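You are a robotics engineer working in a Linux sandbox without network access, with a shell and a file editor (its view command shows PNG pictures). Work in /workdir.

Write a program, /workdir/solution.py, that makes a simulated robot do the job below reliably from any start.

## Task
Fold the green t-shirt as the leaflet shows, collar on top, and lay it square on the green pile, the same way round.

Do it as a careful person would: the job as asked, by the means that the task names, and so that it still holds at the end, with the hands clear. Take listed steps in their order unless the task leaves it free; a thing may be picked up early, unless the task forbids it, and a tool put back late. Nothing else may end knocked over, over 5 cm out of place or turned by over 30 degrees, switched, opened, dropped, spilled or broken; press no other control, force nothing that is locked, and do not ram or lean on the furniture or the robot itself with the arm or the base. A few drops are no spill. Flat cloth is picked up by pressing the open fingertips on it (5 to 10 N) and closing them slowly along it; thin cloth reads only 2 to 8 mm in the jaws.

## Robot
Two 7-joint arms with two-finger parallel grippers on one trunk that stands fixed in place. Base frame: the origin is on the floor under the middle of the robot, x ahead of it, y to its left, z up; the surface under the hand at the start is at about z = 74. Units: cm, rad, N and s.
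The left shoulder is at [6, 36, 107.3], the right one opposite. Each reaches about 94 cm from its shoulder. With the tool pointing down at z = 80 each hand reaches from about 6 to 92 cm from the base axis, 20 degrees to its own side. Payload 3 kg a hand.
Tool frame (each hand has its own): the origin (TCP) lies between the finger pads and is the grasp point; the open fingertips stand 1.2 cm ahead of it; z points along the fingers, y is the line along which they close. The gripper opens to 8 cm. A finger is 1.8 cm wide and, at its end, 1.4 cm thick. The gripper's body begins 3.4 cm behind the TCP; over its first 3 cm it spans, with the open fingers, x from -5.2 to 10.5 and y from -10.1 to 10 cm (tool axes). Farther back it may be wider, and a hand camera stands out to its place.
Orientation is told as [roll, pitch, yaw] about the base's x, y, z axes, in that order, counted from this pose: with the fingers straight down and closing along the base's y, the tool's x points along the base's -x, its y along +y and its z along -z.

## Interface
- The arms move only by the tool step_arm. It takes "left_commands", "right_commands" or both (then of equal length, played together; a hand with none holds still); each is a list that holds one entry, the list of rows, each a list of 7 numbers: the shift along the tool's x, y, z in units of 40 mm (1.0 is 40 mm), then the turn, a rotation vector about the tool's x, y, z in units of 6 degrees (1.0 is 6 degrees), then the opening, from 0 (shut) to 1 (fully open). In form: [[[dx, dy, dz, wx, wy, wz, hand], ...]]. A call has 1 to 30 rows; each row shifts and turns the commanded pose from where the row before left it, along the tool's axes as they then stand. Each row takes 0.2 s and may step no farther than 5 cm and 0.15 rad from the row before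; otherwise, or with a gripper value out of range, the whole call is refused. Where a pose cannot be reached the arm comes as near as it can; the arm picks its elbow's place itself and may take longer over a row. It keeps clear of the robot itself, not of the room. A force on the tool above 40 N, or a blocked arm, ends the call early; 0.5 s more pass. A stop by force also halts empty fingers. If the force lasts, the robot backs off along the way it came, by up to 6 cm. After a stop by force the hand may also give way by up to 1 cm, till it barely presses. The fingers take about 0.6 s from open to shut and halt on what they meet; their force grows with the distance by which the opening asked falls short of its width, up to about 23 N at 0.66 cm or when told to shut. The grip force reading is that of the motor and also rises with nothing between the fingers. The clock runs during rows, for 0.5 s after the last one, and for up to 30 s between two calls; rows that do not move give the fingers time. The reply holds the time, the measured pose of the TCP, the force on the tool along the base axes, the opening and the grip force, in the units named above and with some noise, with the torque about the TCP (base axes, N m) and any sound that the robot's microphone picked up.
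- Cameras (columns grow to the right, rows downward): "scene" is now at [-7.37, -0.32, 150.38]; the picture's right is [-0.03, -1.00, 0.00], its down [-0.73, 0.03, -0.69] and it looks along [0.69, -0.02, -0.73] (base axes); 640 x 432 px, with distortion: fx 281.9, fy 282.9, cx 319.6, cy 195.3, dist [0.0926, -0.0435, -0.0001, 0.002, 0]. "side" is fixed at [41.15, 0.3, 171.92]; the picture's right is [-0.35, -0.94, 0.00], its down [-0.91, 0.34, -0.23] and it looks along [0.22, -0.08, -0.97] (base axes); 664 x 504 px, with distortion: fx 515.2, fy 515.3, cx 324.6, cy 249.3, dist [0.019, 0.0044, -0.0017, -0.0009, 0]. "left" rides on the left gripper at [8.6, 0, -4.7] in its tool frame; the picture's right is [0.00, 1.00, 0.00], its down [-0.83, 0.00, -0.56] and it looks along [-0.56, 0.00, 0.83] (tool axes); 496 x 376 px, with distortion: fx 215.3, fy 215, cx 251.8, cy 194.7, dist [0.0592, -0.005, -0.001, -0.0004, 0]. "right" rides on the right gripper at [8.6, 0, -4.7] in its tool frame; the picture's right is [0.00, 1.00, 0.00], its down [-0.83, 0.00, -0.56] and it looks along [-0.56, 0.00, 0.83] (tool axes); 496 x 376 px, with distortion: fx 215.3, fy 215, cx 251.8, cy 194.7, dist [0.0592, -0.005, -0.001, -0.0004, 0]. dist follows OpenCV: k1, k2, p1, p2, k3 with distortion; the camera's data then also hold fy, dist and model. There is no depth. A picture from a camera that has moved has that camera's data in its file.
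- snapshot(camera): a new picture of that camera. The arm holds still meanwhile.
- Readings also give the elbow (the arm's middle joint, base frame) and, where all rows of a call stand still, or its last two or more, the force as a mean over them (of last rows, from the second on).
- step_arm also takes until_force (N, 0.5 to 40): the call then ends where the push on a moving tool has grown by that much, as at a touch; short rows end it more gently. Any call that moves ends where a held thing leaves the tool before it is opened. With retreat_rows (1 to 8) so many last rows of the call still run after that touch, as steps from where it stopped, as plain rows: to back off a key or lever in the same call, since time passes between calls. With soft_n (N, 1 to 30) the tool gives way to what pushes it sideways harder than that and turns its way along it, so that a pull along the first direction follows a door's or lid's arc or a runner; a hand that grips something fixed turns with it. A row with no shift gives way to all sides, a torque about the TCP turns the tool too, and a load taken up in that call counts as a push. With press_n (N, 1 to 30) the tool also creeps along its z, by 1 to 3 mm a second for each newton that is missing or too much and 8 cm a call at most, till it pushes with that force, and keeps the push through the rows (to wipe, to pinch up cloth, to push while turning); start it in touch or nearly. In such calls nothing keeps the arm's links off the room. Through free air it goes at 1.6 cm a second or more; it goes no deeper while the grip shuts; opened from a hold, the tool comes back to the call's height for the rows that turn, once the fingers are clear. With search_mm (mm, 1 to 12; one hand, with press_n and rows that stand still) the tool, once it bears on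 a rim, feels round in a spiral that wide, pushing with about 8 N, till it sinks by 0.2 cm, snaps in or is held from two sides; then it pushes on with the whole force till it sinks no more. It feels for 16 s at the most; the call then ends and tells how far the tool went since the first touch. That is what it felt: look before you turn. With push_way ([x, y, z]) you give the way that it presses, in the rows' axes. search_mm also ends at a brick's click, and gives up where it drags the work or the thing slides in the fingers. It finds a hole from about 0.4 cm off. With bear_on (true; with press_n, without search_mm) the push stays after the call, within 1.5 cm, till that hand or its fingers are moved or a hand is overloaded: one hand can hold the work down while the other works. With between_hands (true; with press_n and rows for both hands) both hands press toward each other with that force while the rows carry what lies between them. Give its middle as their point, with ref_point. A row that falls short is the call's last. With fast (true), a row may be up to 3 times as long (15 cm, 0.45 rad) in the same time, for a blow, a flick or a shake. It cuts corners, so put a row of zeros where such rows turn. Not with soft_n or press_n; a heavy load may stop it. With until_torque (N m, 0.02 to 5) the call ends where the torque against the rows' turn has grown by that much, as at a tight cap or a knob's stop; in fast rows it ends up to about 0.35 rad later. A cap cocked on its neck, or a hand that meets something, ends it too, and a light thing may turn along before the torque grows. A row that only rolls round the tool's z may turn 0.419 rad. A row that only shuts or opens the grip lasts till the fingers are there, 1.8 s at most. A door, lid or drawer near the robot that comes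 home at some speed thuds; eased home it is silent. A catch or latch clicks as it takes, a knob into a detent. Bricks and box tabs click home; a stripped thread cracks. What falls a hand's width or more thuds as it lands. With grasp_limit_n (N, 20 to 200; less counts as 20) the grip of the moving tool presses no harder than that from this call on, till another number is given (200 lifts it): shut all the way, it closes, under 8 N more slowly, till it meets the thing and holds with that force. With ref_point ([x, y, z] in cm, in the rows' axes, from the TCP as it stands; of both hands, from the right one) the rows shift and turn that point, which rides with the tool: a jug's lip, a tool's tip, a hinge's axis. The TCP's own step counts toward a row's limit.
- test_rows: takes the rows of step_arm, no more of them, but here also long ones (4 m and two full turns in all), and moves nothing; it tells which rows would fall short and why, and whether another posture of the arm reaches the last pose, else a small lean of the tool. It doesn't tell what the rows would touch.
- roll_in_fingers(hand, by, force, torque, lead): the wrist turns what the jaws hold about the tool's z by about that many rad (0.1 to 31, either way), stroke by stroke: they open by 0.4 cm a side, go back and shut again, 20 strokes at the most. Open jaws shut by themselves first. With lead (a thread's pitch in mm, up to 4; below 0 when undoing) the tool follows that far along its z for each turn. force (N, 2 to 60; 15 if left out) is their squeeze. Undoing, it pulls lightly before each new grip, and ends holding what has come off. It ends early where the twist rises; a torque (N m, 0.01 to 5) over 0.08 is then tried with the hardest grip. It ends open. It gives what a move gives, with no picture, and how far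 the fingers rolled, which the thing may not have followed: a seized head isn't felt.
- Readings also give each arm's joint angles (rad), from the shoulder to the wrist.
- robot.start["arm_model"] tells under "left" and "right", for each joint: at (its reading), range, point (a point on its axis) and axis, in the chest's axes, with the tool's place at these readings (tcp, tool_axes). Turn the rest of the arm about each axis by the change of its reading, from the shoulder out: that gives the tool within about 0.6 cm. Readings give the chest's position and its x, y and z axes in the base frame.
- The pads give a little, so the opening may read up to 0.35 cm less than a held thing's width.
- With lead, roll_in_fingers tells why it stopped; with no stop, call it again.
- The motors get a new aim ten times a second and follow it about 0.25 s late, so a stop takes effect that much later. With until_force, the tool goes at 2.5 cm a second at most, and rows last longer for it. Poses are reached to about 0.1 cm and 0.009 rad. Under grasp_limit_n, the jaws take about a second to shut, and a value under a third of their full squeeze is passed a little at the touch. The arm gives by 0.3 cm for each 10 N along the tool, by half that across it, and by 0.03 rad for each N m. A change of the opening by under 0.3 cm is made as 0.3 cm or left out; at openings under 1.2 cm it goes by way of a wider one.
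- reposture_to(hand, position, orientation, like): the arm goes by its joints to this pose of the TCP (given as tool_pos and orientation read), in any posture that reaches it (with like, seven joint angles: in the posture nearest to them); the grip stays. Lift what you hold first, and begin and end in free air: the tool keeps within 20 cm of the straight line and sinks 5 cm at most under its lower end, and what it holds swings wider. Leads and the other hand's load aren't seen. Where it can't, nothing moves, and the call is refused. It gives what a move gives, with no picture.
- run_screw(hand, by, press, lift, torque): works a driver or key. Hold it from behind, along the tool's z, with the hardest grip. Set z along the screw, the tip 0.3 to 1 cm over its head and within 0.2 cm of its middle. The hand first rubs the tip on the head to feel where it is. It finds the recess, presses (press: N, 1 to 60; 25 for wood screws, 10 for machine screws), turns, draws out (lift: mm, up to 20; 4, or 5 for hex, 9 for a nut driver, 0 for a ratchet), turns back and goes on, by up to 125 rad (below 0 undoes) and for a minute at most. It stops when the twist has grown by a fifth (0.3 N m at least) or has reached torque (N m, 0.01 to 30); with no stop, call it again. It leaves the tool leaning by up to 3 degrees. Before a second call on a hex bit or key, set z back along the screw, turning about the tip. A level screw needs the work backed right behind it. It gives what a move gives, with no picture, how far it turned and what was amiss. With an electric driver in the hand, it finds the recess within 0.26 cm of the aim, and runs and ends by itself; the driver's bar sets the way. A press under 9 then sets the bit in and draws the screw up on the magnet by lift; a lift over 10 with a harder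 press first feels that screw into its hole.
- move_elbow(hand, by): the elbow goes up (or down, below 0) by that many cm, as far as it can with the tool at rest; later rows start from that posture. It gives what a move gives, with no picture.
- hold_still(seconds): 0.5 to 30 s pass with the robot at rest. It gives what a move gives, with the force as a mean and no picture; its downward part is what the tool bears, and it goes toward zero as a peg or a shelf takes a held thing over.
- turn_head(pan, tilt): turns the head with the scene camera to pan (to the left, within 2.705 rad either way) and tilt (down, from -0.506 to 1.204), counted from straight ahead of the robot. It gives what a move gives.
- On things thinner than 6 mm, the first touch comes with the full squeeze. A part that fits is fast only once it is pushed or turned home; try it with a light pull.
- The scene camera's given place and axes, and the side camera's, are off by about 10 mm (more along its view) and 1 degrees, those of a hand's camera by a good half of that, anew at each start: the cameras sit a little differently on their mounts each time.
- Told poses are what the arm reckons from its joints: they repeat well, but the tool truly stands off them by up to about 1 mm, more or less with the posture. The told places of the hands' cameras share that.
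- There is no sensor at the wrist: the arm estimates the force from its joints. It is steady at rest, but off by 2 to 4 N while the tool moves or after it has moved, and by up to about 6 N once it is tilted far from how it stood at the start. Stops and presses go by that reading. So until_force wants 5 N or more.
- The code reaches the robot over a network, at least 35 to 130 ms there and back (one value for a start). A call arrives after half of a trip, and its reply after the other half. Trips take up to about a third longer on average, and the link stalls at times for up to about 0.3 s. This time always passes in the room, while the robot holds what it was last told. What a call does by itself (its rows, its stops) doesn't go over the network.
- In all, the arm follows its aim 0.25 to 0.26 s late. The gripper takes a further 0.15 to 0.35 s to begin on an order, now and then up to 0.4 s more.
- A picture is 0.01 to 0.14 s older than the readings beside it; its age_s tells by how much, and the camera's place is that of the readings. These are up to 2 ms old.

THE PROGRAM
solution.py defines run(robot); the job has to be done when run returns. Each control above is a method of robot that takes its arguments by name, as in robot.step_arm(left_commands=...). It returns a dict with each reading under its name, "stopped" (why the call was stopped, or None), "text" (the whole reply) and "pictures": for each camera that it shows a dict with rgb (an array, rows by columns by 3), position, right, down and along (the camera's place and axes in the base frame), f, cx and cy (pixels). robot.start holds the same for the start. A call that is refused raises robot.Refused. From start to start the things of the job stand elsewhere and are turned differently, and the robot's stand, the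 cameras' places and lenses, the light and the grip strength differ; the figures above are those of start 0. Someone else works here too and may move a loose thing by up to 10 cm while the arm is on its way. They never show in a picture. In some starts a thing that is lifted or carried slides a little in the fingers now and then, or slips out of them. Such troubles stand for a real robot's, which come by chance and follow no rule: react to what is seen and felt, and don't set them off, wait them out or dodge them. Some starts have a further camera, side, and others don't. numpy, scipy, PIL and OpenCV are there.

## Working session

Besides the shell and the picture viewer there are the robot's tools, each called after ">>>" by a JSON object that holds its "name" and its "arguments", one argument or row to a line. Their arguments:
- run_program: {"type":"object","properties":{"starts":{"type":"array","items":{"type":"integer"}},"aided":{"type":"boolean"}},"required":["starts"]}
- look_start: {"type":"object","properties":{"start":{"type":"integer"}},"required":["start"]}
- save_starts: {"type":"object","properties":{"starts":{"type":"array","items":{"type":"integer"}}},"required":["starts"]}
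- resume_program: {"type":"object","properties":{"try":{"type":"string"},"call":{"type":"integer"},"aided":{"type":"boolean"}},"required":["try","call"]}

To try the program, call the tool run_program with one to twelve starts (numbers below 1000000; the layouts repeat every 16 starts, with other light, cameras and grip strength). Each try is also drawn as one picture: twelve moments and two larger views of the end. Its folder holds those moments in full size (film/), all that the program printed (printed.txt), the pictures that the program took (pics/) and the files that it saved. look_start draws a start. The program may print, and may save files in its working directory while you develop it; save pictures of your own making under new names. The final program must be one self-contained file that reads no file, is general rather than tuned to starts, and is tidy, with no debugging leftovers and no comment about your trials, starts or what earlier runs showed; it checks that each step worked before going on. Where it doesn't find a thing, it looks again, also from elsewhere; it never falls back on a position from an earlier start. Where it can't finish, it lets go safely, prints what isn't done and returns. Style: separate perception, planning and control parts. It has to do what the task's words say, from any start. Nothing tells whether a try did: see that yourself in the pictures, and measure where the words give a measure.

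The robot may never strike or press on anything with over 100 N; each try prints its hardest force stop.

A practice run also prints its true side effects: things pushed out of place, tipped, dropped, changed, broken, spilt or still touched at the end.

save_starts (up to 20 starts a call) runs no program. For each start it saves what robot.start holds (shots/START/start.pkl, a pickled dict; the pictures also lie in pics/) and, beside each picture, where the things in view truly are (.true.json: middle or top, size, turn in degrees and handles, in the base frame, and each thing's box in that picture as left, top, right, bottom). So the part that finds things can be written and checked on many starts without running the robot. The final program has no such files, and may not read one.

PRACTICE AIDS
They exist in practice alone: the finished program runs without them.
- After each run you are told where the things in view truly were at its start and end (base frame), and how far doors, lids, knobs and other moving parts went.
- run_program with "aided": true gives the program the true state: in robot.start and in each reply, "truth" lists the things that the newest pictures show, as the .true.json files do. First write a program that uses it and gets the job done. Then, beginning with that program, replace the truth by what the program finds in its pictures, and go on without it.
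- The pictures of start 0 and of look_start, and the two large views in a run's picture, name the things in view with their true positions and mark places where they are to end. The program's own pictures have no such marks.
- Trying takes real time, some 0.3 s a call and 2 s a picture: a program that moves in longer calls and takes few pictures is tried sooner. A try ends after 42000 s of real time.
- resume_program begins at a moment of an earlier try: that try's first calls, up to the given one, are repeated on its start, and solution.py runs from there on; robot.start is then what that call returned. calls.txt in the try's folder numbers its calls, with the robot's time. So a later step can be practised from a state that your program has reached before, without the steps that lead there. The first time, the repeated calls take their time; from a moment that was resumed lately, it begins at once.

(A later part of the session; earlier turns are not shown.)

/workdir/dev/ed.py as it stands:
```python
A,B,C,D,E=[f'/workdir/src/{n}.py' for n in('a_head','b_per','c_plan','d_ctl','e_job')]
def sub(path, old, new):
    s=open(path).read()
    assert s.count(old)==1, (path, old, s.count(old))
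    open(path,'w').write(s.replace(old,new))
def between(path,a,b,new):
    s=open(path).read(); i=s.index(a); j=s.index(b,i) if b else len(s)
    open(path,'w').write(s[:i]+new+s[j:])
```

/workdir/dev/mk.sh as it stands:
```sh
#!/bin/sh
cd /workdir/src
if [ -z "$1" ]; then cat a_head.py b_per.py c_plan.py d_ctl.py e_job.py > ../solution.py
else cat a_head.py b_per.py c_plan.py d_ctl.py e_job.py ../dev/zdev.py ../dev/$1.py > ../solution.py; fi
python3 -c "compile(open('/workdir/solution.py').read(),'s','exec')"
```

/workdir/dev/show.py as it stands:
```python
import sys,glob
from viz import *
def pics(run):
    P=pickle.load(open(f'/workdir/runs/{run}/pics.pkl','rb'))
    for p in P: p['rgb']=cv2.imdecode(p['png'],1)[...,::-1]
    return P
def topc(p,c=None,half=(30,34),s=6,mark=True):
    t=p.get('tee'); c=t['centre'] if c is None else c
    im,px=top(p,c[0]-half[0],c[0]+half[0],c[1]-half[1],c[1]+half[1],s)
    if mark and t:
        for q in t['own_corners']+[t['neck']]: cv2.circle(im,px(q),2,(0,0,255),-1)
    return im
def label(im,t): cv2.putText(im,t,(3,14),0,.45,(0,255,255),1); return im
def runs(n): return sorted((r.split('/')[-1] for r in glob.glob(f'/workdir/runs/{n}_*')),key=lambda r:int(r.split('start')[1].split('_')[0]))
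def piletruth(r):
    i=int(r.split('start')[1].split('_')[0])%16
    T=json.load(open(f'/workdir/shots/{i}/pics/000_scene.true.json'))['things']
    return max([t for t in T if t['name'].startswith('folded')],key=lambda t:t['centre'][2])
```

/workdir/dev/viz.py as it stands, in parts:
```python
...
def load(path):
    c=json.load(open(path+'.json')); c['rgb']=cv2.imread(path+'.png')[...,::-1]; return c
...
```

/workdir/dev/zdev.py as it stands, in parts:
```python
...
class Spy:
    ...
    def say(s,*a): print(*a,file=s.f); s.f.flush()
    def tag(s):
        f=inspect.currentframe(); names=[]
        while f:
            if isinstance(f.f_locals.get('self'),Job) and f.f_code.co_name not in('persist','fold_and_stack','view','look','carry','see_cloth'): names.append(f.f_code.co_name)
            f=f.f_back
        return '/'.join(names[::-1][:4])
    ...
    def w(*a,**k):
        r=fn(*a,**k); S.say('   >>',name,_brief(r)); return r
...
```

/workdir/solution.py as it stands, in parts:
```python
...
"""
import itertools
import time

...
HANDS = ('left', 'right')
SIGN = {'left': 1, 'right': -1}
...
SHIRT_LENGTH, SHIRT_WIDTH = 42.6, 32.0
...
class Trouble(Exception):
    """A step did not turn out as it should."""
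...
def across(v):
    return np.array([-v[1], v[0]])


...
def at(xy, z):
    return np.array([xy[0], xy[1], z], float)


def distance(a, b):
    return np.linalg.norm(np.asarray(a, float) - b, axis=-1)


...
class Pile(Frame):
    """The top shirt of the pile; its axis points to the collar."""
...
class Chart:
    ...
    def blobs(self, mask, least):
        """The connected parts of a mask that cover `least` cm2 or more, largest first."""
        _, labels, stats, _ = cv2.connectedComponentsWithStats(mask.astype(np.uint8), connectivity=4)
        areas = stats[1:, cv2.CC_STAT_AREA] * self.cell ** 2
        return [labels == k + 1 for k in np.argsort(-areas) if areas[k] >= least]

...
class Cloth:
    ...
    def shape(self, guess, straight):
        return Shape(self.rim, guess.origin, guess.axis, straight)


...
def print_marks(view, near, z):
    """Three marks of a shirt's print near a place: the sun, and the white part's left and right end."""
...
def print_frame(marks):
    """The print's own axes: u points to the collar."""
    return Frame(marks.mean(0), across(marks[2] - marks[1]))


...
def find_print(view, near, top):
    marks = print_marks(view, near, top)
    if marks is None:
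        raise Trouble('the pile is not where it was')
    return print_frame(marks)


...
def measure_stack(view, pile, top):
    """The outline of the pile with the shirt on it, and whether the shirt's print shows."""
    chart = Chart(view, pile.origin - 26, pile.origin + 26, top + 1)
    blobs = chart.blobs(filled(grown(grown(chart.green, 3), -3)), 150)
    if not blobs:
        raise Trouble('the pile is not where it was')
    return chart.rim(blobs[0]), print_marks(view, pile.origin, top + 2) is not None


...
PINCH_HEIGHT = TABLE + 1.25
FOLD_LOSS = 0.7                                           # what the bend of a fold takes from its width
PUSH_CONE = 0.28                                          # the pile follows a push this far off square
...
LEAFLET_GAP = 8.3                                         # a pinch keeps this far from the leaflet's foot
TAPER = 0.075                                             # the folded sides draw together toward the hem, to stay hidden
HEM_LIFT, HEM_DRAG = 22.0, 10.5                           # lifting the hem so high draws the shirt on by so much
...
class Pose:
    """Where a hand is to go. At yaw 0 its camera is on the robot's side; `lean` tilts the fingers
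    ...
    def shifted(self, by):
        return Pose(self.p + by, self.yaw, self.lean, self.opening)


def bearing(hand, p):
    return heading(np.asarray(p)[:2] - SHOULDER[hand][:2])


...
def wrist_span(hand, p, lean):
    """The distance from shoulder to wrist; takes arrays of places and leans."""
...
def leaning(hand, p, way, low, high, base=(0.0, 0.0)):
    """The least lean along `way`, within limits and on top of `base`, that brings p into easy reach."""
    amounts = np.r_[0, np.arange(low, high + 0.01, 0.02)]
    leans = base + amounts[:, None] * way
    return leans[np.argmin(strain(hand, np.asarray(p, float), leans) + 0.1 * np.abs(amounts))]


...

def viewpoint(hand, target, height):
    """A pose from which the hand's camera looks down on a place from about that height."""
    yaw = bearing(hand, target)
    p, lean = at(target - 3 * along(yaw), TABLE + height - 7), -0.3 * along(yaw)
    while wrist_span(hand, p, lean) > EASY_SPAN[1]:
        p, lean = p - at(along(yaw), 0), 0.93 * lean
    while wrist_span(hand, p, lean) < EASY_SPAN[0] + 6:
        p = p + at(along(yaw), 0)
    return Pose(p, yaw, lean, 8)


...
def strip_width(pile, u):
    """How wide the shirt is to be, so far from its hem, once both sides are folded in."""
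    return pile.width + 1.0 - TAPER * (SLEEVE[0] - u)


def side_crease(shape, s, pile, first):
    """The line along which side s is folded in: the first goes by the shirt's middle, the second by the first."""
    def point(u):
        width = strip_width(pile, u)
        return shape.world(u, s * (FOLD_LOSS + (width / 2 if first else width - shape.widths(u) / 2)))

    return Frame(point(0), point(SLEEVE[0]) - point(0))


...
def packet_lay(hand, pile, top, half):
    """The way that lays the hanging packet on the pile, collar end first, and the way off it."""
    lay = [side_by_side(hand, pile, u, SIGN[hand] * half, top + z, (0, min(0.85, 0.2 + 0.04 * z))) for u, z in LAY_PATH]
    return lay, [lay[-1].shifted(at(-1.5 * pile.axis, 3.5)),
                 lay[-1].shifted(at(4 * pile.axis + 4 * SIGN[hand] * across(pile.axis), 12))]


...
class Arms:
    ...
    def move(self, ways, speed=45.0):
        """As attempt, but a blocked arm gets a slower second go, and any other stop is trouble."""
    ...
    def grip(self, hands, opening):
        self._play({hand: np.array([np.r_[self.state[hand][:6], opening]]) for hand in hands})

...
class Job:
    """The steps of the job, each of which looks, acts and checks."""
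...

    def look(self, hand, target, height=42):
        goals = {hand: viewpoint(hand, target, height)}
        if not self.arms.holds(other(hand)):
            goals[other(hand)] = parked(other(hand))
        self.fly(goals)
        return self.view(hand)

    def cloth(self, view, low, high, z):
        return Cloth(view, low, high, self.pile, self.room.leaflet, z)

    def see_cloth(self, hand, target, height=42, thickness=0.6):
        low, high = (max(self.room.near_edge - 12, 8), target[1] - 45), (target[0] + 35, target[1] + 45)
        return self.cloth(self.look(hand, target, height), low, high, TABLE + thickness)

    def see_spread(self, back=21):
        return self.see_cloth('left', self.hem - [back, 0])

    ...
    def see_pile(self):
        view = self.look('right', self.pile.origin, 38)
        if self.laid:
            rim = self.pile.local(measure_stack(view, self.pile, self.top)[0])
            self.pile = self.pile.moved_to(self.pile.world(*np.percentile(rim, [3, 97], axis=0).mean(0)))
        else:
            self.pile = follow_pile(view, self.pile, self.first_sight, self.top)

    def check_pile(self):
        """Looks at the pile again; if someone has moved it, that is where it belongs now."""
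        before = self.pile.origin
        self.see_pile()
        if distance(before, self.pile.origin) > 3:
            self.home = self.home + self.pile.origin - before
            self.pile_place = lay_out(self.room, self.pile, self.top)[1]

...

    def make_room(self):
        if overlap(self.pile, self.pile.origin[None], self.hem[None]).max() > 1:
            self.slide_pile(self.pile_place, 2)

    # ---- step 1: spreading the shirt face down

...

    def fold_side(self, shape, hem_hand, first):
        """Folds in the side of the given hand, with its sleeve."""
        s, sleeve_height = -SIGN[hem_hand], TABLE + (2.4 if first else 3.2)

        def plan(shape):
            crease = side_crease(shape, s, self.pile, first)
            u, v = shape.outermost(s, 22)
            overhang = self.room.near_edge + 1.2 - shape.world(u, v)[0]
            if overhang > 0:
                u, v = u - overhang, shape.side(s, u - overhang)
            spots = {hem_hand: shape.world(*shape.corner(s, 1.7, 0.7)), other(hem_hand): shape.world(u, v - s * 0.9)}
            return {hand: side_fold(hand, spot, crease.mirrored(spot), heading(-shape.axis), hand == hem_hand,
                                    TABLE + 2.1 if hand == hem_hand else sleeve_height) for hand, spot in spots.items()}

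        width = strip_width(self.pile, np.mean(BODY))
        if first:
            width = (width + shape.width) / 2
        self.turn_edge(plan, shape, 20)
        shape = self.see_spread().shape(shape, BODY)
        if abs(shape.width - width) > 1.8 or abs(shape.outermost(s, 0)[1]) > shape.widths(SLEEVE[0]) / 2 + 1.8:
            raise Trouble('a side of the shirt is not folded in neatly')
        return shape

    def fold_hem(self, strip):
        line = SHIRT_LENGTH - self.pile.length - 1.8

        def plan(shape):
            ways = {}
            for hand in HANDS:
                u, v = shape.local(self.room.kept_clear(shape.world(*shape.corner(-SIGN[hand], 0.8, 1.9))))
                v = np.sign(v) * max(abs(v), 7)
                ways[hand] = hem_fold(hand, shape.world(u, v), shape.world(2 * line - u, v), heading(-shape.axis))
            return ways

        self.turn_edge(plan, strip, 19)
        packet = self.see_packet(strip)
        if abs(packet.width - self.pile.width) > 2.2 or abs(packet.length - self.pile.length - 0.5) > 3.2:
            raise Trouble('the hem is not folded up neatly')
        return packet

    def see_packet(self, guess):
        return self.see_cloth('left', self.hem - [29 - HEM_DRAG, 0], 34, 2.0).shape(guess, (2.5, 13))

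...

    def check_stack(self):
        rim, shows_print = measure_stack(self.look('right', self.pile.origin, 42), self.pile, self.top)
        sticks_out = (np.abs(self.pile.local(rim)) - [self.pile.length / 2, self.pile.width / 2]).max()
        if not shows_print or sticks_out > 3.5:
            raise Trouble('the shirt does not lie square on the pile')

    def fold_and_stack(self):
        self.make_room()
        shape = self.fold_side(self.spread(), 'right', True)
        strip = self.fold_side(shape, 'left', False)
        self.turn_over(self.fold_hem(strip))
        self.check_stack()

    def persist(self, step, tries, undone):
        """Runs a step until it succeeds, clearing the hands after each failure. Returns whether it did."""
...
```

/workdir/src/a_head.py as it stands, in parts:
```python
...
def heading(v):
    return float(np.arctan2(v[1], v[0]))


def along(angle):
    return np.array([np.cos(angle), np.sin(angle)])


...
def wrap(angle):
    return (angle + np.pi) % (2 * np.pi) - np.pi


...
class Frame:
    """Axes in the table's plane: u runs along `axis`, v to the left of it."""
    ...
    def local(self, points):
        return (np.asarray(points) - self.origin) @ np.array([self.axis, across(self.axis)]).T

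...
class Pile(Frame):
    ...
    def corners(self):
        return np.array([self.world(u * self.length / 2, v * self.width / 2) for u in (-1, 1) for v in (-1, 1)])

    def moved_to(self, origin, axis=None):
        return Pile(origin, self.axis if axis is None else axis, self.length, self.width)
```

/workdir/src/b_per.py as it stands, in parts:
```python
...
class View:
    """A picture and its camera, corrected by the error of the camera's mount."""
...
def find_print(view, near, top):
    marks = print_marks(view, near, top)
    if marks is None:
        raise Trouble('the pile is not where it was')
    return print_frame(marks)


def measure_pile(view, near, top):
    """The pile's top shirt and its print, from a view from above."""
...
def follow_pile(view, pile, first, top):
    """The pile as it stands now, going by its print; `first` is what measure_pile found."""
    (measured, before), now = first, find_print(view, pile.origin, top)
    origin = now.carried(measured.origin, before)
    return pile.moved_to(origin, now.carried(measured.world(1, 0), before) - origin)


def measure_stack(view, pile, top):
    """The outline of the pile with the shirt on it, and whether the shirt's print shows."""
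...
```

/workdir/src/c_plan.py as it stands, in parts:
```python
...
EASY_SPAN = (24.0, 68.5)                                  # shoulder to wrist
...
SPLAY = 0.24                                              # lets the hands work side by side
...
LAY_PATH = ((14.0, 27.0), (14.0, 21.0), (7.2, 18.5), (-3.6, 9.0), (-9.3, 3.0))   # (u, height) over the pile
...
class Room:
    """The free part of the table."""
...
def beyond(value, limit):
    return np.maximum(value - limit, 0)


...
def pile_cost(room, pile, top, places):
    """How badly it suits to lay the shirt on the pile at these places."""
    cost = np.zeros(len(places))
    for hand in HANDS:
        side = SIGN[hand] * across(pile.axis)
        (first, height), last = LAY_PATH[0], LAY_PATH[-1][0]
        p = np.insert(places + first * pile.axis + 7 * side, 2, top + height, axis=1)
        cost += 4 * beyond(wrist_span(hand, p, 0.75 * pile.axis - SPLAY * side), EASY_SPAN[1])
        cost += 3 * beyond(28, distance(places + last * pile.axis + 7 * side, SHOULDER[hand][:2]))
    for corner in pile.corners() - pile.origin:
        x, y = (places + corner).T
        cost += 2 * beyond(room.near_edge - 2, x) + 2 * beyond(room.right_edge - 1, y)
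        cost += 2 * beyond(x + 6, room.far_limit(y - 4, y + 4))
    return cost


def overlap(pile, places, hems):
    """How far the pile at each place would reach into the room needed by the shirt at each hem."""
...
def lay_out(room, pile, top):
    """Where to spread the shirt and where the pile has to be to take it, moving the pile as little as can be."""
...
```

```bash
cd /workdir/dev; grep -v '>>\|snap' ../runs/022_start31/log.txt | sed -E 's/ q\[[^]]*\]//g; s/ [0-9]+s clk/ t/' | awk 'NR>16' | cut -c1-165 | sed -n '1,75p'
```

```text
#29 t38.1 [spread/draw_out/pinch_by_touch]  L[58.8,-17.9,78.6] F[-0.6,0.9,0.0] w0.72
#30 t39.2 [spread/draw_out/pinch_by_touch]  L[58.7,-17.9,83.6] F[3.1,-0.8,-1.9] w0.72
#31 t41.2 [spread/draw_out/trail]  L[49.8,-7.9,120.1] F[1.2,-0.1,-1.6] w0.72
#32 t41.9 [spread/draw_out/trail]  L[49.8,-7.9,120.1] F[0.3,-0.2,-1.5] w0.72
#33 t44.9 [spread/draw_out/trail]  L[49.9,34.1,82.1] F[0.4,-0.9,-0.3] w0.72
#34 t46.2 [spread/draw_out]  L[50.0,34.1,82.0] F[-0.2,-0.5,1.2] w7.0
#35 t47.8 [spread/hang_by_sleeves/take_end/fly]  L[47.4,2.1,101.2] F[1.7,-0.7,0.9] w8.0
#37 t49.9 [spread/hang_by_sleeves/take_end/pinch_by_touch]  L[46.9,6.1,78.3] F[0.5,-1.6,0.1] w3.4
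#38 t52.2 [spread/hang_by_sleeves/take_end/pinch_by_touch]  L[47.0,6.1,75.5] F[0.1,-0.2,2.0] w3.4 STOP stopped in row 7 (left hand): the force on the tool changed by
#39 t54.7 [spread/hang_by_sleeves/take_end/pinch_by_touch]  L[46.9,6.1,75.5] F[-0.9,1.6,1.0] w0.32
#40 t55.9 [spread/hang_by_sleeves/take_end/pinch_by_touch]  L[46.9,6.1,80.5] F[1.8,-1.3,-1.5] w0.32
#41 t58.1 [spread/hang_by_sleeves/trail]  L[49.8,-7.9,130.0] F[0.4,-1.2,-3.4] w0.32
#42 t58.8 [spread/hang_by_sleeves/trail]  L[49.8,-7.9,130.0] F[1.2,-0.3,-3.2] w0.32
#43 t61.4 [spread/hang_by_sleeves/trail]  L[50.0,26.1,100.0] F[2.1,-1.1,0.0] w0.32
#44 t63.9 [spread/hang_by_sleeves/take_end/fly]  R[47.7,-2.1,101.2] F[-0.6,0.7,0.9] w8.0
#46 t66.6 [spread/hang_by_sleeves/take_end/pinch_by_touch]  R[47.2,-1.8,78.4] F[-1.1,-0.6,0.4] w3.36
#47 t68.9 [spread/hang_by_sleeves/take_end/pinch_by_touch]  R[47.2,-1.7,75.5] F[-1.3,-0.4,2.0] w3.36 STOP stopped in row 7 (right hand): the force on the tool change
#48 t74.5 [spread/hang_by_sleeves/take_end/pinch_by_touch]  R[47.1,-1.7,75.5] F[-0.9,0.4,2.1] w0.48
#49 t75.6 [spread/hang_by_sleeves/take_end/pinch_by_touch]  R[47.1,-1.7,80.4] F[-1.1,0.2,0.2] w0.48
#50 t77.6 [spread/hang_by_sleeves/stretch]  L[49.9,20.0,118.9] F[1.7,0.3,-0.5] w0.32 R[49.8,-8.0,119.0] F[-1.4,0.7,-0.1] w0.48
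#51 t81.8 [spread/hang_by_sleeves/stretch]  L[49.9,28.9,118.9] F[2.3,-2.5,-1.5] w0.32 R[49.8,-16.8,119.0] F[-0.3,1.6,0.4] w0.48
#53 t86.4 [spread/hang_by_sleeves/lay_from_top]  L[32.0,28.4,76.8] F[1.8,-0.8,-0.4] w0.32 R[31.9,-16.4,76.9] F[-0.6,1.6,0.1] w0.48
#54 t87.5 [spread/hang_by_sleeves/let_go]  L[32.0,28.5,76.8] F[1.4,0.0,-0.3] w3.0 R[31.9,-16.4,76.9] F[-0.9,0.7,0.3] w3.0
#55 t88.9 [spread/hang_by_sleeves/let_go]  L[33.4,28.5,85.8] F[0.0,0.6,-0.1] w3.0 R[32.2,-16.5,85.9] F[0.1,-0.4,-0.2] w3.0
#56 t91.0 [spread/see_spread/fly]  L[46.4,7.8,109.0] F[1.5,-0.3,-0.9] w8.0 R[41.8,-54.1,108.0] F[-2.1,0.1,0.5] w7.96
#58 t93.8 [spread/lay_from_hem/pinch]  L[61.3,23.6,78.0] F[-0.4,0.3,-1.2] w3.2 R[62.7,-5.6,78.1] F[-1.0,0.2,1.8] w3.2
#59 t95.2 [spread/lay_from_hem/pinch]  L[61.3,23.5,75.5] F[-0.6,-1.6,5.8] w3.2 R[62.8,-5.6,75.5] F[-2.4,0.5,3.9] w3.2
#60 t96.5 [spread/lay_from_hem/pinch]  L[61.3,23.4,75.5] F[-1.1,-1.7,5.0] w0.24 R[62.8,-5.6,75.5] F[-1.6,0.4,4.8] w0.2
#61 t99.8 [spread/lay_from_hem]  L[21.8,20.8,120.8] F[0.7,1.0,-2.8] w0.24 R[21.8,-8.7,120.9] F[-0.1,0.4,-0.2] w0.2
#62 t103.9 [spread/lay_from_hem]  L[68.2,20.6,76.2] F[0.5,-2.3,0.8] w0.24 R[68.1,-8.8,76.2] F[-2.5,0.5,1.3] w0.2
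#63 t105.3 [spread/lay_from_hem/let_go]  L[68.2,20.6,76.2] F[2.5,-1.7,-1.4] w3.04 R[68.1,-8.7,76.2] F[-1.7,-0.5,0.1] w3.0
#64 t106.6 [spread/lay_from_hem/let_go]  L[68.2,20.6,85.2] F[-0.7,0.6,-1.1] w3.04 R[68.1,-8.7,85.3] F[-1.2,0.0,0.6] w3.0
#65 t107.5 [spread/see_spread/fly]  L[68.2,20.6,94.0] F[1.0,0.4,-1.4] w3.04 R[68.1,-8.7,94.0] F[-1.2,-0.7,0.2] w3.0
#66 t110.1 [spread/see_spread/fly] reposture_to R[42.0,-54.0,108.0] F[-0.2,0.1,0.2] w3.0
#67 t115.2 [spread/see_spread/fly] reposture_to L[46.5,7.8,109.0] F[0.3,0.7,-1.4] w3.04
#69 t118.3 [fold_side/turn_edge/pinch]  L[37.9,-14.9,78.0] F[-0.2,-0.8,-1.6] w3.04 R[68.4,-9.8,78.0] F[-1.6,0.4,0.6] w3.0
#70 t119.7 [fold_side/turn_edge/pinch]  L[37.9,-14.9,75.5] F[-1.2,0.4,5.4] w3.04 R[68.4,-9.7,75.5] F[-3.3,-1.9,6.9] w3.0
#71 t120.8 [fold_side/turn_edge/pinch]  L[38.0,-15.0,75.5] F[1.2,0.8,7.6] w0.44 R[68.5,-9.6,75.5] F[-2.3,1.0,6.5] w0.24
#72 t123.7 [fold_side/turn_edge]  L[37.3,7.3,76.4] F[0.9,0.4,1.4] w0.4 R[68.1,3.8,76.0] F[-1.2,0.5,2.0] w0.24
#73 t124.8 [fold_side/turn_edge/let_go]  L[37.3,7.3,76.4] F[1.3,-0.6,0.7] w3.04 R[68.0,3.6,76.0] F[-1.8,-0.4,0.8] w3.04
#74 t126.1 [fold_side/turn_edge/let_go]  L[37.4,7.4,85.4] F[-0.4,0.8,-0.6] w3.04 R[68.0,3.7,85.0] F[-0.9,0.0,0.4] w3.04
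#75 t129.0 [fold_side/see_spread/fly]  L[46.6,7.6,109.0] F[1.9,-0.9,1.0] w8.0 R[42.0,-54.0,108.0] F[-1.3,-0.1,0.6] w7.76
#77 t132.9 [fold_side/turn_edge/pinch]  L[68.8,20.3,77.9] F[1.6,0.6,1.7] w2.88 R[41.1,25.5,77.9] F[-1.3,-0.8,0.6] w2.92
#78 t134.3 [fold_side/turn_edge/pinch]  L[68.8,20.3,75.5] F[1.4,1.3,5.2] w2.88 R[41.1,25.6,75.6] F[-2.3,-1.9,10.1] w2.96
#79 t139.8 [fold_side/turn_edge/pinch]  L[68.8,20.1,75.4] F[0.5,0.2,4.8] w0.24 R[41.2,25.6,75.6] F[-1.1,-2.2,11.3] w0.44
#80 t142.2 [fold_side/turn_edge]  L[67.7,7.5,76.0] F[0.4,0.8,-0.3] w0.2 R[39.4,7.2,77.1] F[-0.5,0.0,1.2] w0.44
#81 t143.4 [fold_side/turn_edge/let_go]  L[67.6,7.6,76.0] F[0.4,0.3,-1.3] w3.0 R[39.5,7.2,77.1] F[-1.0,-0.3,0.6] w3.04
#82 t144.7 [fold_side/turn_edge/let_go]  L[67.6,7.6,85.0] F[0.6,0.4,-1.0] w3.0 R[39.4,7.2,86.1] F[-0.8,-0.7,-0.5] w3.04
#83 t147.6 [fold_side/see_spread/fly]  L[46.6,7.7,109.0] F[3.2,-1.8,-0.8] w7.76 R[42.0,-53.9,108.0] F[-0.8,-0.4,1.4] w8.0
#85 t150.4 [fold_hem/turn_edge/pinch]  L[70.0,12.9,78.1] F[0.7,1.8,-0.5] w3.36 R[69.7,-1.0,78.1] F[-1.3,-0.3,1.4] w3.4
#86 t151.7 [fold_hem/turn_edge/pinch]  L[70.0,12.9,75.5] F[0.7,0.0,4.1] w3.4 R[69.7,-1.1,75.6] F[-1.0,-1.4,5.0] w3.4
#87 t153.1 [fold_hem/turn_edge/pinch]  L[70.0,12.9,75.5] F[-1.0,0.4,5.8] w0.0 R[69.8,-1.0,75.6] F[-2.0,-0.1,6.6] w0.32
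#88 t155.2 [fold_hem/turn_edge/pinch/let_go]  L[70.0,12.8,75.7] F[1.2,0.4,-2.7] w3.0 R[69.8,-1.0,75.7] F[-0.5,0.0,1.7] w3.0
#89 t156.4 [fold_hem/turn_edge/pinch/let_go]  L[70.1,13.0,84.2] F[1.8,0.7,-1.5] w3.0 R[69.7,-1.0,84.3] F[0.0,-0.2,-0.1] w3.0
#90 t158.5 [fold_hem/turn_edge/see_spread/fly]  L[46.6,7.7,109.0] F[1.5,-0.3,-0.2] w8.0 R[42.0,-54.0,108.0] F[-0.8,0.8,0.8] w8.0
#92 t161.2 [fold_hem/turn_edge/pinch]  L[70.5,13.0,78.0] F[1.4,1.0,-0.5] w3.4 R[70.7,-1.0,78.1] F[-0.7,-0.4,-0.6] w3.4
#93 t162.6 [fold_hem/turn_edge/pinch]  L[70.6,13.0,75.5] F[1.2,2.8,4.9] w3.44 R[70.8,-1.0,75.6] F[-1.8,-0.2,4.9] w3.4
#94 t164.0 [fold_hem/turn_edge/pinch]  L[70.6,13.0,75.5] F[0.6,1.1,5.6] w0.28 R[70.8,-0.9,75.6] F[-2.1,0.0,6.2] w0.32
#95 t167.7 [fold_hem/turn_edge]  L[44.5,13.2,77.9] F[0.7,0.8,-0.4] w0.28 R[44.5,-0.8,77.9] F[-1.2,-0.2,1.0] w0.32
#96 t168.9 [fold_hem/turn_edge/let_go]  L[44.6,13.2,77.9] F[1.0,0.4,-1.1] w2.96 R[44.6,-0.8,77.9] F[-1.5,-0.4,0.8] w3.0
#97 t170.8 [fold_hem/turn_edge/let_go]  L[44.6,13.2,86.9] F[2.2,1.6,0.2] w2.96 R[44.6,-0.8,86.9] F[-1.1,-0.5,0.4] w3.0
#98 t172.8 [fold_hem/see_packet/fly]  L[44.7,13.2,93.9] F[3.2,1.1,-1.7] w2.96 R[44.6,-0.8,93.8] F[-1.5,-0.7,0.5] w3.0
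#99 t175.8 [fold_hem/see_packet/fly] reposture_to R[42.0,-54.0,108.0] F[-0.9,-0.3,-0.4] w3.0
#100 t179.4 [fold_hem/see_packet/fly] reposture_to L[49.0,7.6,101.0] F[1.5,-1.7,0.1] w2.96
#102 t182.2 [turn_over/check_pile/see_pile/fly]  L[41.9,54.0,108.0] F[1.9,1.5,-1.6] w8.0 R[50.8,-43.5,105.0] F[-0.4,0.5,1.0] w8.0
#104 test [turn_over/slide_pile/push_pile] every row is in reach
#105 t185.4 [turn_over/slide_pile/push_pile]  R[49.8,-56.0,78.0] F[0.1,-1.2,2.0] w8.0
#106 t188.6 [turn_over/slide_pile/push_pile]  R[51.8,-37.1,76.0] F[-1.7,-2.2,0.7] w8.0
#107 t190.1 [turn_over/slide_pile/push_pile]  R[50.6,-40.4,89.0] F[-1.2,0.5,0.8] w8.0
#108 t191.9 [turn_over/slide_pile/see_pile/fly]  R[51.8,-27.8,105.2] F[-0.8,1.0,0.2] w8.0
#110 t193.6 [turn_over/clear_hands/fly]  R[41.8,-53.9,108.0] F[-2.4,0.4,1.2] w8.0
#111 t196.1 [turn_over/pinch]  L[60.2,13.1,78.6] F[-0.1,1.2,-1.5] w4.6 R[59.5,-1.3,78.8] F[-0.7,-0.5,1.3] w4.6
#112 t197.4 [turn_over/pinch]  L[60.3,13.1,76.0] F[0.5,0.6,3.4] w4.6 R[59.5,-1.4,76.2] F[-1.4,-1.0,3.0] w4.6
#113 t199.0 [turn_over/pinch]  L[60.3,13.1,76.0] F[4.7,-0.3,2.8] w0.4 R[59.5,-1.3,76.2] F[-0.4,-0.2,5.0] w0.68
#114 t201.3 [turn_over]  L[49.1,13.8,106.0] F[0.1,-0.3,-1.2] w0.36 R[48.2,-0.8,106.1] F[-1.1,0.1,-1.1] w0.68
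```

```bash
cd /workdir/dev; cat > t14.py <<'EOF'
import sys,pickle
from show import *
exec(''.join(open(f'/workdir/src/{f}.py').read() for f in('a_head','b_per','c_plan')))
np.set_printoptions(precision=1,suppress=True,floatmode='fixed',sign=' ')
for run in sys.argv[1:]:
  for r in runs(run):
    A=pics(r); D=pickle.load(open(f'/workdir/runs/{r}/data.pkl','rb')); top=D['top']
    V=lambda p:View(p,p['cam'],p['mount'])
    s=[p for p in A if p['tag']=='survey'][-1]
    t=max([x for x in s['truth'] if x['name'].startswith('folded')],key=lambda x:x['centre'][2])
    first=measure_pile(V(s),np.array(t['centre'][:2]),top)
    cs=[i for i,p in enumerate(A) if p['tag'].endswith('check_stack')]
    if not cs: continue
    p=A[cs[-1]]; q=[x for x in A[:cs[-1]] if x['tag'].endswith('see_pile')][-1]
    t=max([x for x in q['truth'] if x['name'].startswith('folded')],key=lambda x:x['centre'][2])
    pile=follow_pile(V(q),first[0].moved_to(t['centre'][:2]),first,top)
    T=Frame(t['centre'][:2],along(np.radians(t['yaw']+90)))
    rim,_=measure_stack(V(p),pile,top); L=pile.local(rim)
    pr=find_print(V(p),pile.origin,top+2.5)
    print(r[4:].ljust(8),'pile err',T.local(pile.origin),f'{np.degrees(wrap(heading(pile.axis)-heading(T.axis))):4.1f}',f'{pile.length:.1f}x{pile.width:.1f}','out',-L.min(0)-[pile.length/2,pile.width/2],L.max(0)-[pile.length/2,pile.width/2],'print',pile.local(pr.origin)-first[0].local(first[1].origin),f'{np.degrees(wrap(heading(pr.axis)-heading(pile.axis)-heading(first[1].axis)+heading(first[0].axis))):5.1f}')
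EOF
python3 t14.py 021 022
```

```text
start0   pile err [-0.1  0.1] -0.1 21.8x17.8 out [ 0.8  1.3] [ 0.1  1.1] print [ 1.1 -1.5]  -2.0
start1   pile err [ 0.0  0.1]  0.5 22.0x18.0 out [ 0.8  1.0] [ 0.4  2.1] print [ 1.5 -0.2]  -0.3
start3   pile err [-0.1  0.0] -1.0 21.9x18.1 out [ 0.9  2.0] [-0.0  1.6] print [ 1.7 -0.1]  -5.6
start10  pile err [-0.0  0.2] -0.2 21.7x17.8 out [ 0.9  0.6] [-0.5  2.0] print [ 0.8  0.2]  -1.5
start11  pile err [-0.1  0.1] -1.1 21.9x18.1 out [ 0.7  1.1] [ 0.5  2.0] print [ 1.4  0.3]  -1.9
start12  pile err [ 0.1  0.1]  0.1 22.0x17.9 out [ 0.7  0.7] [ 0.5  2.8] print [ 1.8  0.1]  -0.6
start13  pile err [ 0.1 -0.1]  0.0 21.8x17.8 out [ 1.4  1.0] [-0.2  1.2] print [ 1.2 -0.1]  -2.0
start14  pile err [-0.2 -0.0]  0.4 21.8x17.8 out [ 0.3  0.8] [-0.7  1.4] print [ 0.4  0.1]   2.3
start15  pile err [-0.1  0.1] -0.1 21.9x17.9 out [ 0.8  2.4] [ 1.4  0.8] print [ 2.9 -1.0]  -5.3
start17  pile err [ 0.0  0.0] -0.9 21.7x17.9 out [ 0.6  1.2] [-0.6  1.2] print [ 1.4 -0.5]  -0.6
start19  pile err [-0.1  0.1] -0.5 21.9x18.1 out [ 0.4  1.1] [ 0.6  1.8] print [ 1.9 -0.1]  -3.2
start18  pile err [-0.0  0.0] -1.3 21.7x18.1 out [ 0.7  1.5] [ 1.2  0.6] print [ 2.4 -0.5]  -4.8
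start20  pile err [-0.0  0.0] -0.9 21.8x18.2 out [ 1.7  1.2] [ 0.7  1.1] print [ 2.3 -0.3]  -0.4
start22  pile err [-0.0 -0.1]  0.3 21.9x17.9 out [ 1.0  1.2] [ 1.6  0.8] print [ 2.6  0.4]  -2.8
start23  pile err [-0.1  0.0] -0.0 21.8x17.8 out [ 0.8  1.4] [-0.4  0.5] print [ 1.2 -0.7]  -2.2
start24  pile err [-0.0 -0.1] -0.9 21.9x18.0 out [ 1.2  0.9] [ 1.1  0.1] print [ 1.8 -0.1]  -6.7
start28  pile err [-0.1  0.0]  0.2 21.6x17.7 out [ 0.9  0.9] [ 0.8  0.6] print [ 2.4 -1.2]  -0.7
start31  pile err [-0.0  0.1] -0.0 21.7x17.9 out [ 0.6  1.9] [ 1.4  1.6] print [ 3.3 -0.6]  -2.5
start32  pile err [-0.1 -0.0]  0.6 21.8x17.8 out [ 0.6  1.8] [ 1.3 -0.1] print [ 2.7 -0.6]  -1.7
start35  pile err [-0.1  0.1] -0.7 21.8x18.2 out [ 1.4 -0.2] [ 0.7  0.8] print [ 2.7 -0.4]  -4.1
start37  pile err [-0.1 -0.1] -0.1 21.8x17.9 out [ 1.3  2.0] [ 0.8 -0.0] print [ 2.3 -2.3]  -4.6
start41  pile err [-0.1  0.1]  0.1 21.9x17.9 out [ 1.1  1.6] [ 0.6  0.6] print [ 2.1 -0.5]   2.5
start45  pile err [ 0.1 -0.1]  0.1 21.9x17.9 out [ 1.2  0.2] [ 1.8  1.5] print [ 2.5  0.6]   2.0
```

```bash
cd /workdir; cp -r src src_022; cd dev; cat > /tmp/e4.py <<'EOF'
import sys; sys.path.insert(0,'/workdir/dev')
from ed import *
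sub(C,'''def viewpoint(hand, target, height):
    """A pose from which the hand's camera looks down on a place from about that height."""
    yaw = bearing(hand, target)
''','''def viewpoint(hand, target, height, yaw=None):
    """A pose from which the hand's camera looks down on a place from about that height."""
    yaw = bearing(hand, target) if yaw is None else yaw
''')
sub(C,"FOLD_LOSS = 0.7                                           # what the bend of a fold takes from its width",
      "FOLD_LOSS = {'first': 1.25, 'second': 0.7}                # what folding a side takes from the width")
sub(C,"TAPER = 0.075 ","TAPER = 0.04  ")
sub(C,"return pile.width + 1.0 - TAPER","return pile.width + 0.2 - TAPER")
sub(C,"def side_crease(shape, s, pile, first):","def side_crease(shape, s, pile, turn):")
sub(C,"s * (FOLD_LOSS + (width / 2 if first else width - shape.widths(u) / 2))","s * (FOLD_LOSS[turn] + (width / 2 if turn == 'first' else width - shape.widths(u) / 2))")
sub(C,'''    return lay, [lay[-1].shifted(at(-1.5 * pile.axis, 3.5)),
                 lay[-1].shifted(at(4 * pile.axis + 4 * SIGN[hand] * across(pile.axis), 12))]
''','''    last = lay[-1]
    off = last.p + at(-1.5 * pile.axis, 3.5), last.p + at(4 * pile.axis + 4 * SIGN[hand] * across(pile.axis), 12)
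    return lay, [Pose(p, last.yaw, leaning(hand, p, pile.axis, -0.4, 0, last.lean)) for p in off]
''')
sub(E,'''    def look(self, hand, target, height=42):
        goals = {hand: viewpoint(hand, target, height)}''','''    def look(self, hand, target, height=42, yaw=None):
        goals = {hand: viewpoint(hand, target, height, yaw)}''')
sub(E,'''    def see_cloth(self, hand, target, height=42, thickness=0.6):''','''    def see_cloth(self, hand, target, height=42, thickness=0.6, yaw=None):''')
sub(E,"self.cloth(self.look(hand, target, height), low","self.cloth(self.look(hand, target, height, yaw), low")
sub(E,'''    def see_spread(self, back=21):
        return self.see_cloth('left', self.hem - [back, 0])''','''    def see_spread(self):
        return self.see_cloth('left', self.hem - [SHIRT_LENGTH / 2, 0])''')
sub(E,'''        return self.see_cloth('left', self.hem - [29 - HEM_DRAG, 0], 34, 2.0).shape(guess, (2.5, 13))''',
'''        """The folded shirt is thick, so it is looked at along its middle line."""
        return self.see_cloth('left', self.hem - [29 - HEM_DRAG, 0], 34, 2.0, 0.0).shape(guess, (2.5, 13))''')
sub(E,"def fold_side(self, shape, hem_hand, first):","def fold_side(self, shape, hem_hand, turn):")
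sub(E,"(2.4 if first else 3.2)","(2.4 if turn == 'first' else 3.2)")
sub(E,"side_crease(shape, s, self.pile, first)","side_crease(shape, s, self.pile, turn)")
sub(E,"        if first:\n","        if turn == 'first':\n")
sub(E,"'right', True)","'right', 'first')")
sub(E,"'left', False)","'left', 'second')")
sub(E,"abs(packet.length - self.pile.length - 0.5) > 3.2:","abs(packet.length - self.pile.length - 1) > 2.4:")
sub(B,'''"""The outline of the pile with the shirt on it, and whether the shirt's print shows."""''','''"""The outline of the pile with the shirt on it."""''')
sub(B,"    return chart.rim(blobs[0]), print_marks(view, pile.origin, top + 2) is not None","    return chart.rim(blobs[0])")
sub(B,"raise Trouble('the pile is not where it was')\n    return print_frame(marks)","raise Trouble('no print shows on top of the pile')\n    return print_frame(marks)")
sub(E,"measure_stack(view, self.pile, self.top)[0])","measure_stack(view, self.pile, self.top))")
between(E,"    def check_stack(self):","    def fold_and_stack(",'''    def check_stack(self):
        view = self.look('right', self.pile.origin)
        rim = self.pile.local(measure_stack(view, self.pile, self.top))
        sticks_out = (np.abs(rim) - [self.pile.length / 2, self.pile.width / 2]).max()
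        if sticks_out > 2.6 or find_print(view, self.pile.origin, self.top + 2).axis @ self.pile.axis < np.cos(0.22):
            raise Trouble('the shirt does not lie square on the pile')

''')
sub(E,'''    def make_room(self):
''','''    def make_room(self):
        if not self.laid:
            with contextlib.suppress(Trouble):
                self.check_pile()
''')
sub(A,"import itertools\n","import contextlib\nimport itertools\n")
EOF
python3 /tmp/e4.py
python3 - <<'EOF'
import json
T={}
for i in range(16):
    t=json.load(open(f'/workdir/shots/{i}/pics/000_scene.true.json'))['things']
    f=max([x for x in t if x['name'].startswith('folded')],key=lambda x:x['centre'][2]); T[i]=f['centre'][:2]
open('/workdir/dev/v3.py','w').write(f'''PILES={T}
FAULT={{0:('redo',),9:('redo',),4:('redo',),1:('fold_side/turn_edge',('left',),0),2:('fold_hem/turn_edge',('right',),0),3:('turn_over',('left',),1),
 5:('lay_from_hem',('right',),1),6:('lay_from_top',('left','right'),0),7:('stale',(3,-8)),10:('turn_over',('left','right'),2),11:('hang_by_sleeves/trail',('left',),1),15:('stale2',(-5,7))}}
def dev(S):
    job=Job(S)
    f=max([x for x in S.truth if x['name'].startswith('folded')],key=lambda x:x['centre'][2])['centre'][:2]
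    k=min(PILES,key=lambda i:distance(PILES[i],f)); fault=FAULT.get(k,('none',)); S.say('FAULT',k,fault); n=[0]
    carry,check,draw=Job.carry,Job.check_stack,Job.draw_out
    def carry_(self,ways,speed):
        if len(fault)==3 and S.tag().replace('/carry_','').endswith(fault[0]):
            n[0]+=1
            if n[0]==fault[2]+1:
                half={{h:w[:max(1,len(w)//2)] for h,w in ways.items()}}
                self.arms.move(half,speed); self.arms.grip(fault[1],3); S.robot_wait=None; self.arms.grip(fault[1],3)
                raise Trouble('INJECTED slip')
        return carry(self,ways,speed)
    def check_stack(self):
        check(self)
        if fault[0]=='redo' and not n[0]:
            n[0]=1; raise Trouble('INJECTED redo')
    def draw_out(self):
        if fault[0]=='stale2' and not n[0]:
            n[0]=1; self.pile=self.pile.moved_to(self.pile.origin+fault[1]); self.home=self.home+fault[1]
        return draw(self)
    Job.carry,Job.check_stack,Job.draw_out=carry_,check_stack,draw_out
    if job.persist(job.survey,2,'survey'):
        if fault[0]=='stale':
            job.pile=job.pile.moved_to(job.pile.origin+fault[1]); job.home=job.pile.origin
        job.persist(job.fold_and_stack,3,'fold')
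        job.persist(job.put_pile_back,1,'back')
        job.look('right',job.pile.origin,42)
''')
EOF
sed -i "s/not in('persist',/not in('carry_','persist',/" zdev.py; sh mk.sh v3; python3 -m pyflakes ../solution.py 2>/dev/null | head; cat > /tmp/t.py <<'EOF'
import sys,pickle
sys.path.insert(0,'/workdir/dev')
from show import *
exec(''.join(open(f'/workdir/src/{f}.py').read() for f in('a_head','b_per','c_plan')))
np.set_printoptions(precision=2,suppress=True)
pile=Pile((44.4,-32.5),along(np.radians(-21)),21.8,17.9)
for h in HANDS:
    l,o=packet_lay(h,pile,78.2,7.3)
    for q in l[-1:]+o: print(h,q.p,q.lean,wrist_span(h,q.p,q.lean).round(1))
for hem in((55,-2),(74,8),(74,14),(54,14)):
    q=viewpoint('left',np.array(hem)-[18.5,0],34,0.); print(q.p,q.yaw,q.lean,wrist_span('left',q.p,q.lean))
EOF
python3 /tmp/t.py; cat v3.py | head -5 | cut -c1-200
```

```text
left [ 38.33 -22.35  81.2 ] [-0.09 -0.22] 55.3
left [ 36.93 -21.81  84.7 ] [-0.09 -0.22] 53.8
left [ 43.5  -20.05  93.2 ] [-0.09 -0.22] 56.2
right [ 33.1  -35.98  81.2 ] [0.09 0.22] 18.0
right [ 31.7  -35.44  84.7 ] [-0.29  0.37] 24.0
right [ 35.4  -41.15  93.2 ] [-0.03  0.27] 24.1
[ 33.5  -2.  101. ] 0.0 [-0.3 -0. ] 44.90625233504431
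[ 52.5   8.  101. ] 0.0 [-0.3 -0. ] 53.64054970101046
[ 52.5  14.  101. ] 0.0 [-0.3 -0. ] 51.25671084514929
[ 32.5  14.  101. ] 0.0 [-0.3 -0. ] 34.73446828822603
PILES={0: [48.6, -24.8], 1: [66.6, -20.5], 2: [42.7, -4.1], 3: [59.6, -4.9], 4: [47.4, -2.2], 5: [35.5, -25.5], 6: [51.1, -32.0], 7: [50.5, -7.4], 8: [43.1, -35.2], 9: [48.3, -39.0], 10: [53.8, -17.2]
FAULT={0:('redo',),9:('redo',),4:('redo',),1:('fold_side/turn_edge',('left',),0),2:('fold_hem/turn_edge',('right',),0),3:('turn_over',('left',),1),
 5:('lay_from_hem',('right',),1),6:('lay_from_top',('left','right'),0),7:('stale',(3,-8)),10:('turn_over',('left','right'),2),11:('hang_by_sleeves/trail',('left',),1),15:('stale2',(-5,7))}
def dev(S):
    job=Job(S)
```

```bash
cd /workdir/dev; cat > t15.py <<'EOF'
import sys,pickle
from show import *
exec(''.join(open(f'/workdir/src/{f}.py').read() for f in('a_head','b_per','c_plan')))
np.set_printoptions(precision=1,suppress=True,floatmode='fixed',sign=' ')
seen={}
for run in('021','022'):
  for r in runs(run): seen[int(r.split('start')[1])%16]=r
for k,r in sorted(seen.items()):
    D=pickle.load(open(f'/workdir/runs/{r}/data.pkl','rb')); t=piletruth(r)
    pile=Pile(t['centre'][:2],along(np.radians(t['yaw']+90)),21.8,17.9); R=D['room']; room=Room(R['near_edge'],R['right_edge'],Frame(**R['leaflet']),R['half_width'])
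    hem,pl=lay_out(room,pile,78.2); P=pile.moved_to(pl)
    sp=[[wrist_span(h,q.p,q.lean) for q in packet_lay(h,P,78.2,7.3)[0]] for h in HANDS]
    print(k,hem,pl,pile.local(pl),'span',np.min(sp).round(1),np.max(sp).round(1),'overlap',overlap(P,pl[None],hem[None]).round(1))
EOF
python3 t15.py; cat > /tmp/e5.py <<'EOF'
import sys; sys.path.insert(0,'/workdir/dev')
from ed import *
sub(C,"leaning(hand, p, pile.axis, -0.4, 0, last.lean)","leaning(hand, p, pile.axis, -0.26, 0, last.lean)")
between(C,"        (first, height), last = LAY_PATH","    for corner in pile.corners() - pile.origin",'''        first, last = (np.insert(places + u * pile.axis + 7 * side, 2, top + z, axis=1) for u, z in (LAY_PATH[0], LAY_PATH[-1]))
        cost += 4 * beyond(wrist_span(hand, first, 0.75 * pile.axis - SPLAY * side), EASY_SPAN[1])
        cost += 3 * beyond(EASY_SPAN[0] - 3.5, wrist_span(hand, last, -SPLAY * side))
''')
EOF
python3 /tmp/e5.py; python3 t15.py
```

```text
0 [ 69.0  10.0] [ 48.6 -24.8] [ 0.0  0.0] span 31.4 59.9 overlap [[ 0.0]]
1 [ 74.0  10.0] [ 64.6 -20.4] [-2.0  0.0] span 40.5 68.4 overlap [[ 0.0]]
2 [ 68.0   2.0] [ 45.8 -33.9] [ -0.0 -30.0] span 25.5 68.4 overlap [[ 0.0]]
3 [ 74.0  10.0] [ 57.6 -25.2] [  4.0 -20.0] span 31.0 68.5 overlap [[ 0.0]]
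4 [ 62.0   2.0] [ 45.7 -33.2] [  8.0 -30.0] span 19.9 68.5 overlap [[ 0.0]]
5 [ 61.0   0.0] [ 39.4 -41.1] [  2.0 -16.0] span 23.4 68.5 overlap [[ 0.0]]
6 [ 63.0   0.0] [ 51.1 -32.0] [ 0.0  0.0] span 28.2 68.5 overlap [[ 0.0]]
7 [ 65.0   0.0] [ 56.8 -32.6] [  0.0 -26.0] span 37.6 68.5 overlap [[ 0.0]]
8 [55.0 -2.0] [ 45.0 -35.8] [ 2.0 -0.0] span 20.2 68.5 overlap [[ 0.0]]
9 [ 65.0   4.0] [ 50.8 -31.4] [-0.0  8.0] span 24.4 68.5 overlap [[ 0.0]]
10 [ 72.0   8.0] [ 56.4 -26.9] [ -0.0 -10.0] span 36.5 68.5 overlap [[ 0.0]]
11 [ 59.0   0.0] [ 45.7 -33.3] [ 16.0 -24.0] span 20.2 68.5 overlap [[ 0.0]]
12 [ 66.0   6.0] [ 52.3 -27.9] [ 0.0  0.0] span 33.1 67.3 overlap [[ 0.0]]
13 [ 55.0   0.0] [ 42.3 -40.5] [-0.0  4.0] span 23.8 68.5 overlap [[ 0.0]]
14 [ 71.0  10.0] [ 67.5 -24.5] [ -6.0 -24.0] span 52.0 68.5 overlap [[ 0.0]]
15 [ 70.0   6.0] [ 54.8 -27.4] [-4.0 16.0] span 28.1 68.5 overlap [[ 0.0]]
0 [ 69.0  10.0] [ 48.6 -24.8] [ 0.0  0.0] span 31.4 59.9 overlap [[ 0.0]]
1 [ 74.0  10.0] [ 64.6 -20.4] [-2.0  0.0] span 40.5 68.4 overlap [[ 0.0]]
2 [ 68.0   2.0] [ 45.8 -33.9] [ -0.0 -30.0] span 25.5 68.4 overlap [[ 0.0]]
3 [ 74.0  10.0] [ 57.6 -25.2] [  4.0 -20.0] span 31.0 68.5 overlap [[ 0.0]]
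4 [ 62.0   2.0] [ 45.7 -33.2] [  8.0 -30.0] span 19.9 68.5 overlap [[ 0.0]]
5 [ 61.0   0.0] [ 38.9 -37.2] [  2.0 -12.0] span 20.9 68.0 overlap [[ 0.0]]
6 [ 63.0   0.0] [ 51.1 -32.0] [ 0.0  0.0] span 28.2 68.5 overlap [[ 0.0]]
7 [ 65.0   0.0] [ 56.8 -32.6] [  0.0 -26.0] span 37.6 68.5 overlap [[ 0.0]]
8 [55.0 -2.0] [ 45.0 -35.8] [ 2.0 -0.0] span 20.2 68.5 overlap [[ 0.0]]
9 [ 65.0   4.0] [ 50.8 -31.4] [-0.0  8.0] span 24.4 68.5 overlap [[ 0.0]]
10 [ 72.0   8.0] [ 56.4 -26.9] [ -0.0 -10.0] span 36.5 68.5 overlap [[ 0.0]]
11 [ 59.0   0.0] [ 47.6 -33.8] [ 18.0 -24.0] span 22.1 68.5 overlap [[ 0.0]]
12 [ 66.0   6.0] [ 52.3 -27.9] [ 0.0  0.0] span 33.1 67.3 overlap [[ 0.0]]
13 [ 55.0   0.0] [ 42.3 -40.5] [-0.0  4.0] span 23.8 68.5 overlap [[ 0.0]]
14 [ 71.0  10.0] [ 67.5 -24.5] [ -6.0 -24.0] span 52.0 68.5 overlap [[ 0.0]]
15 [ 70.0   6.0] [ 54.8 -27.4] [-4.0 16.0] span 28.1 68.5 overlap [[ 0.0]]
```

```bash
cd /workdir/dev; cat > /tmp/e6.py <<'EOF'
import sys; sys.path.insert(0,'/workdir/dev')
from ed import *
sub(C,"        cost += 3 * beyond(EASY_SPAN[0] - 3.5, wrist_span(hand, last, -SPLAY * side))\n",
"        cramped = beyond(EASY_SPAN[0], wrist_span(hand, last, -SPLAY * side))\n        cost += 0.4 * cramped + 3 * beyond(cramped, 3.5)\n")
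EOF
python3 /tmp/e6.py; python3 t15.py | sed -n '5,6p;9,10p;12p;14p'; sh mk.sh v3
```

```text
4 [ 62.0   2.0] [ 50.8 -30.6] [ 12.0 -26.0] span 24.3 68.5 overlap [[ 0.0]]
5 [ 61.0   0.0] [ 41.4 -40.9] [  4.0 -16.0] span 24.8 68.5 overlap [[ 0.0]]
8 [55.0 -2.0] [ 45.0 -35.8] [ 2.0 -0.0] span 20.2 68.5 overlap [[ 0.0]]
9 [ 65.0   4.0] [ 50.8 -31.4] [-0.0  8.0] span 24.4 68.5 overlap [[ 0.0]]
11 [ 59.0   0.0] [ 47.6 -33.8] [ 18.0 -24.0] span 22.1 68.5 overlap [[ 0.0]]
13 [ 55.0   0.0] [ 42.3 -40.5] [-0.0  4.0] span 23.8 68.5 overlap [[ 0.0]]
```

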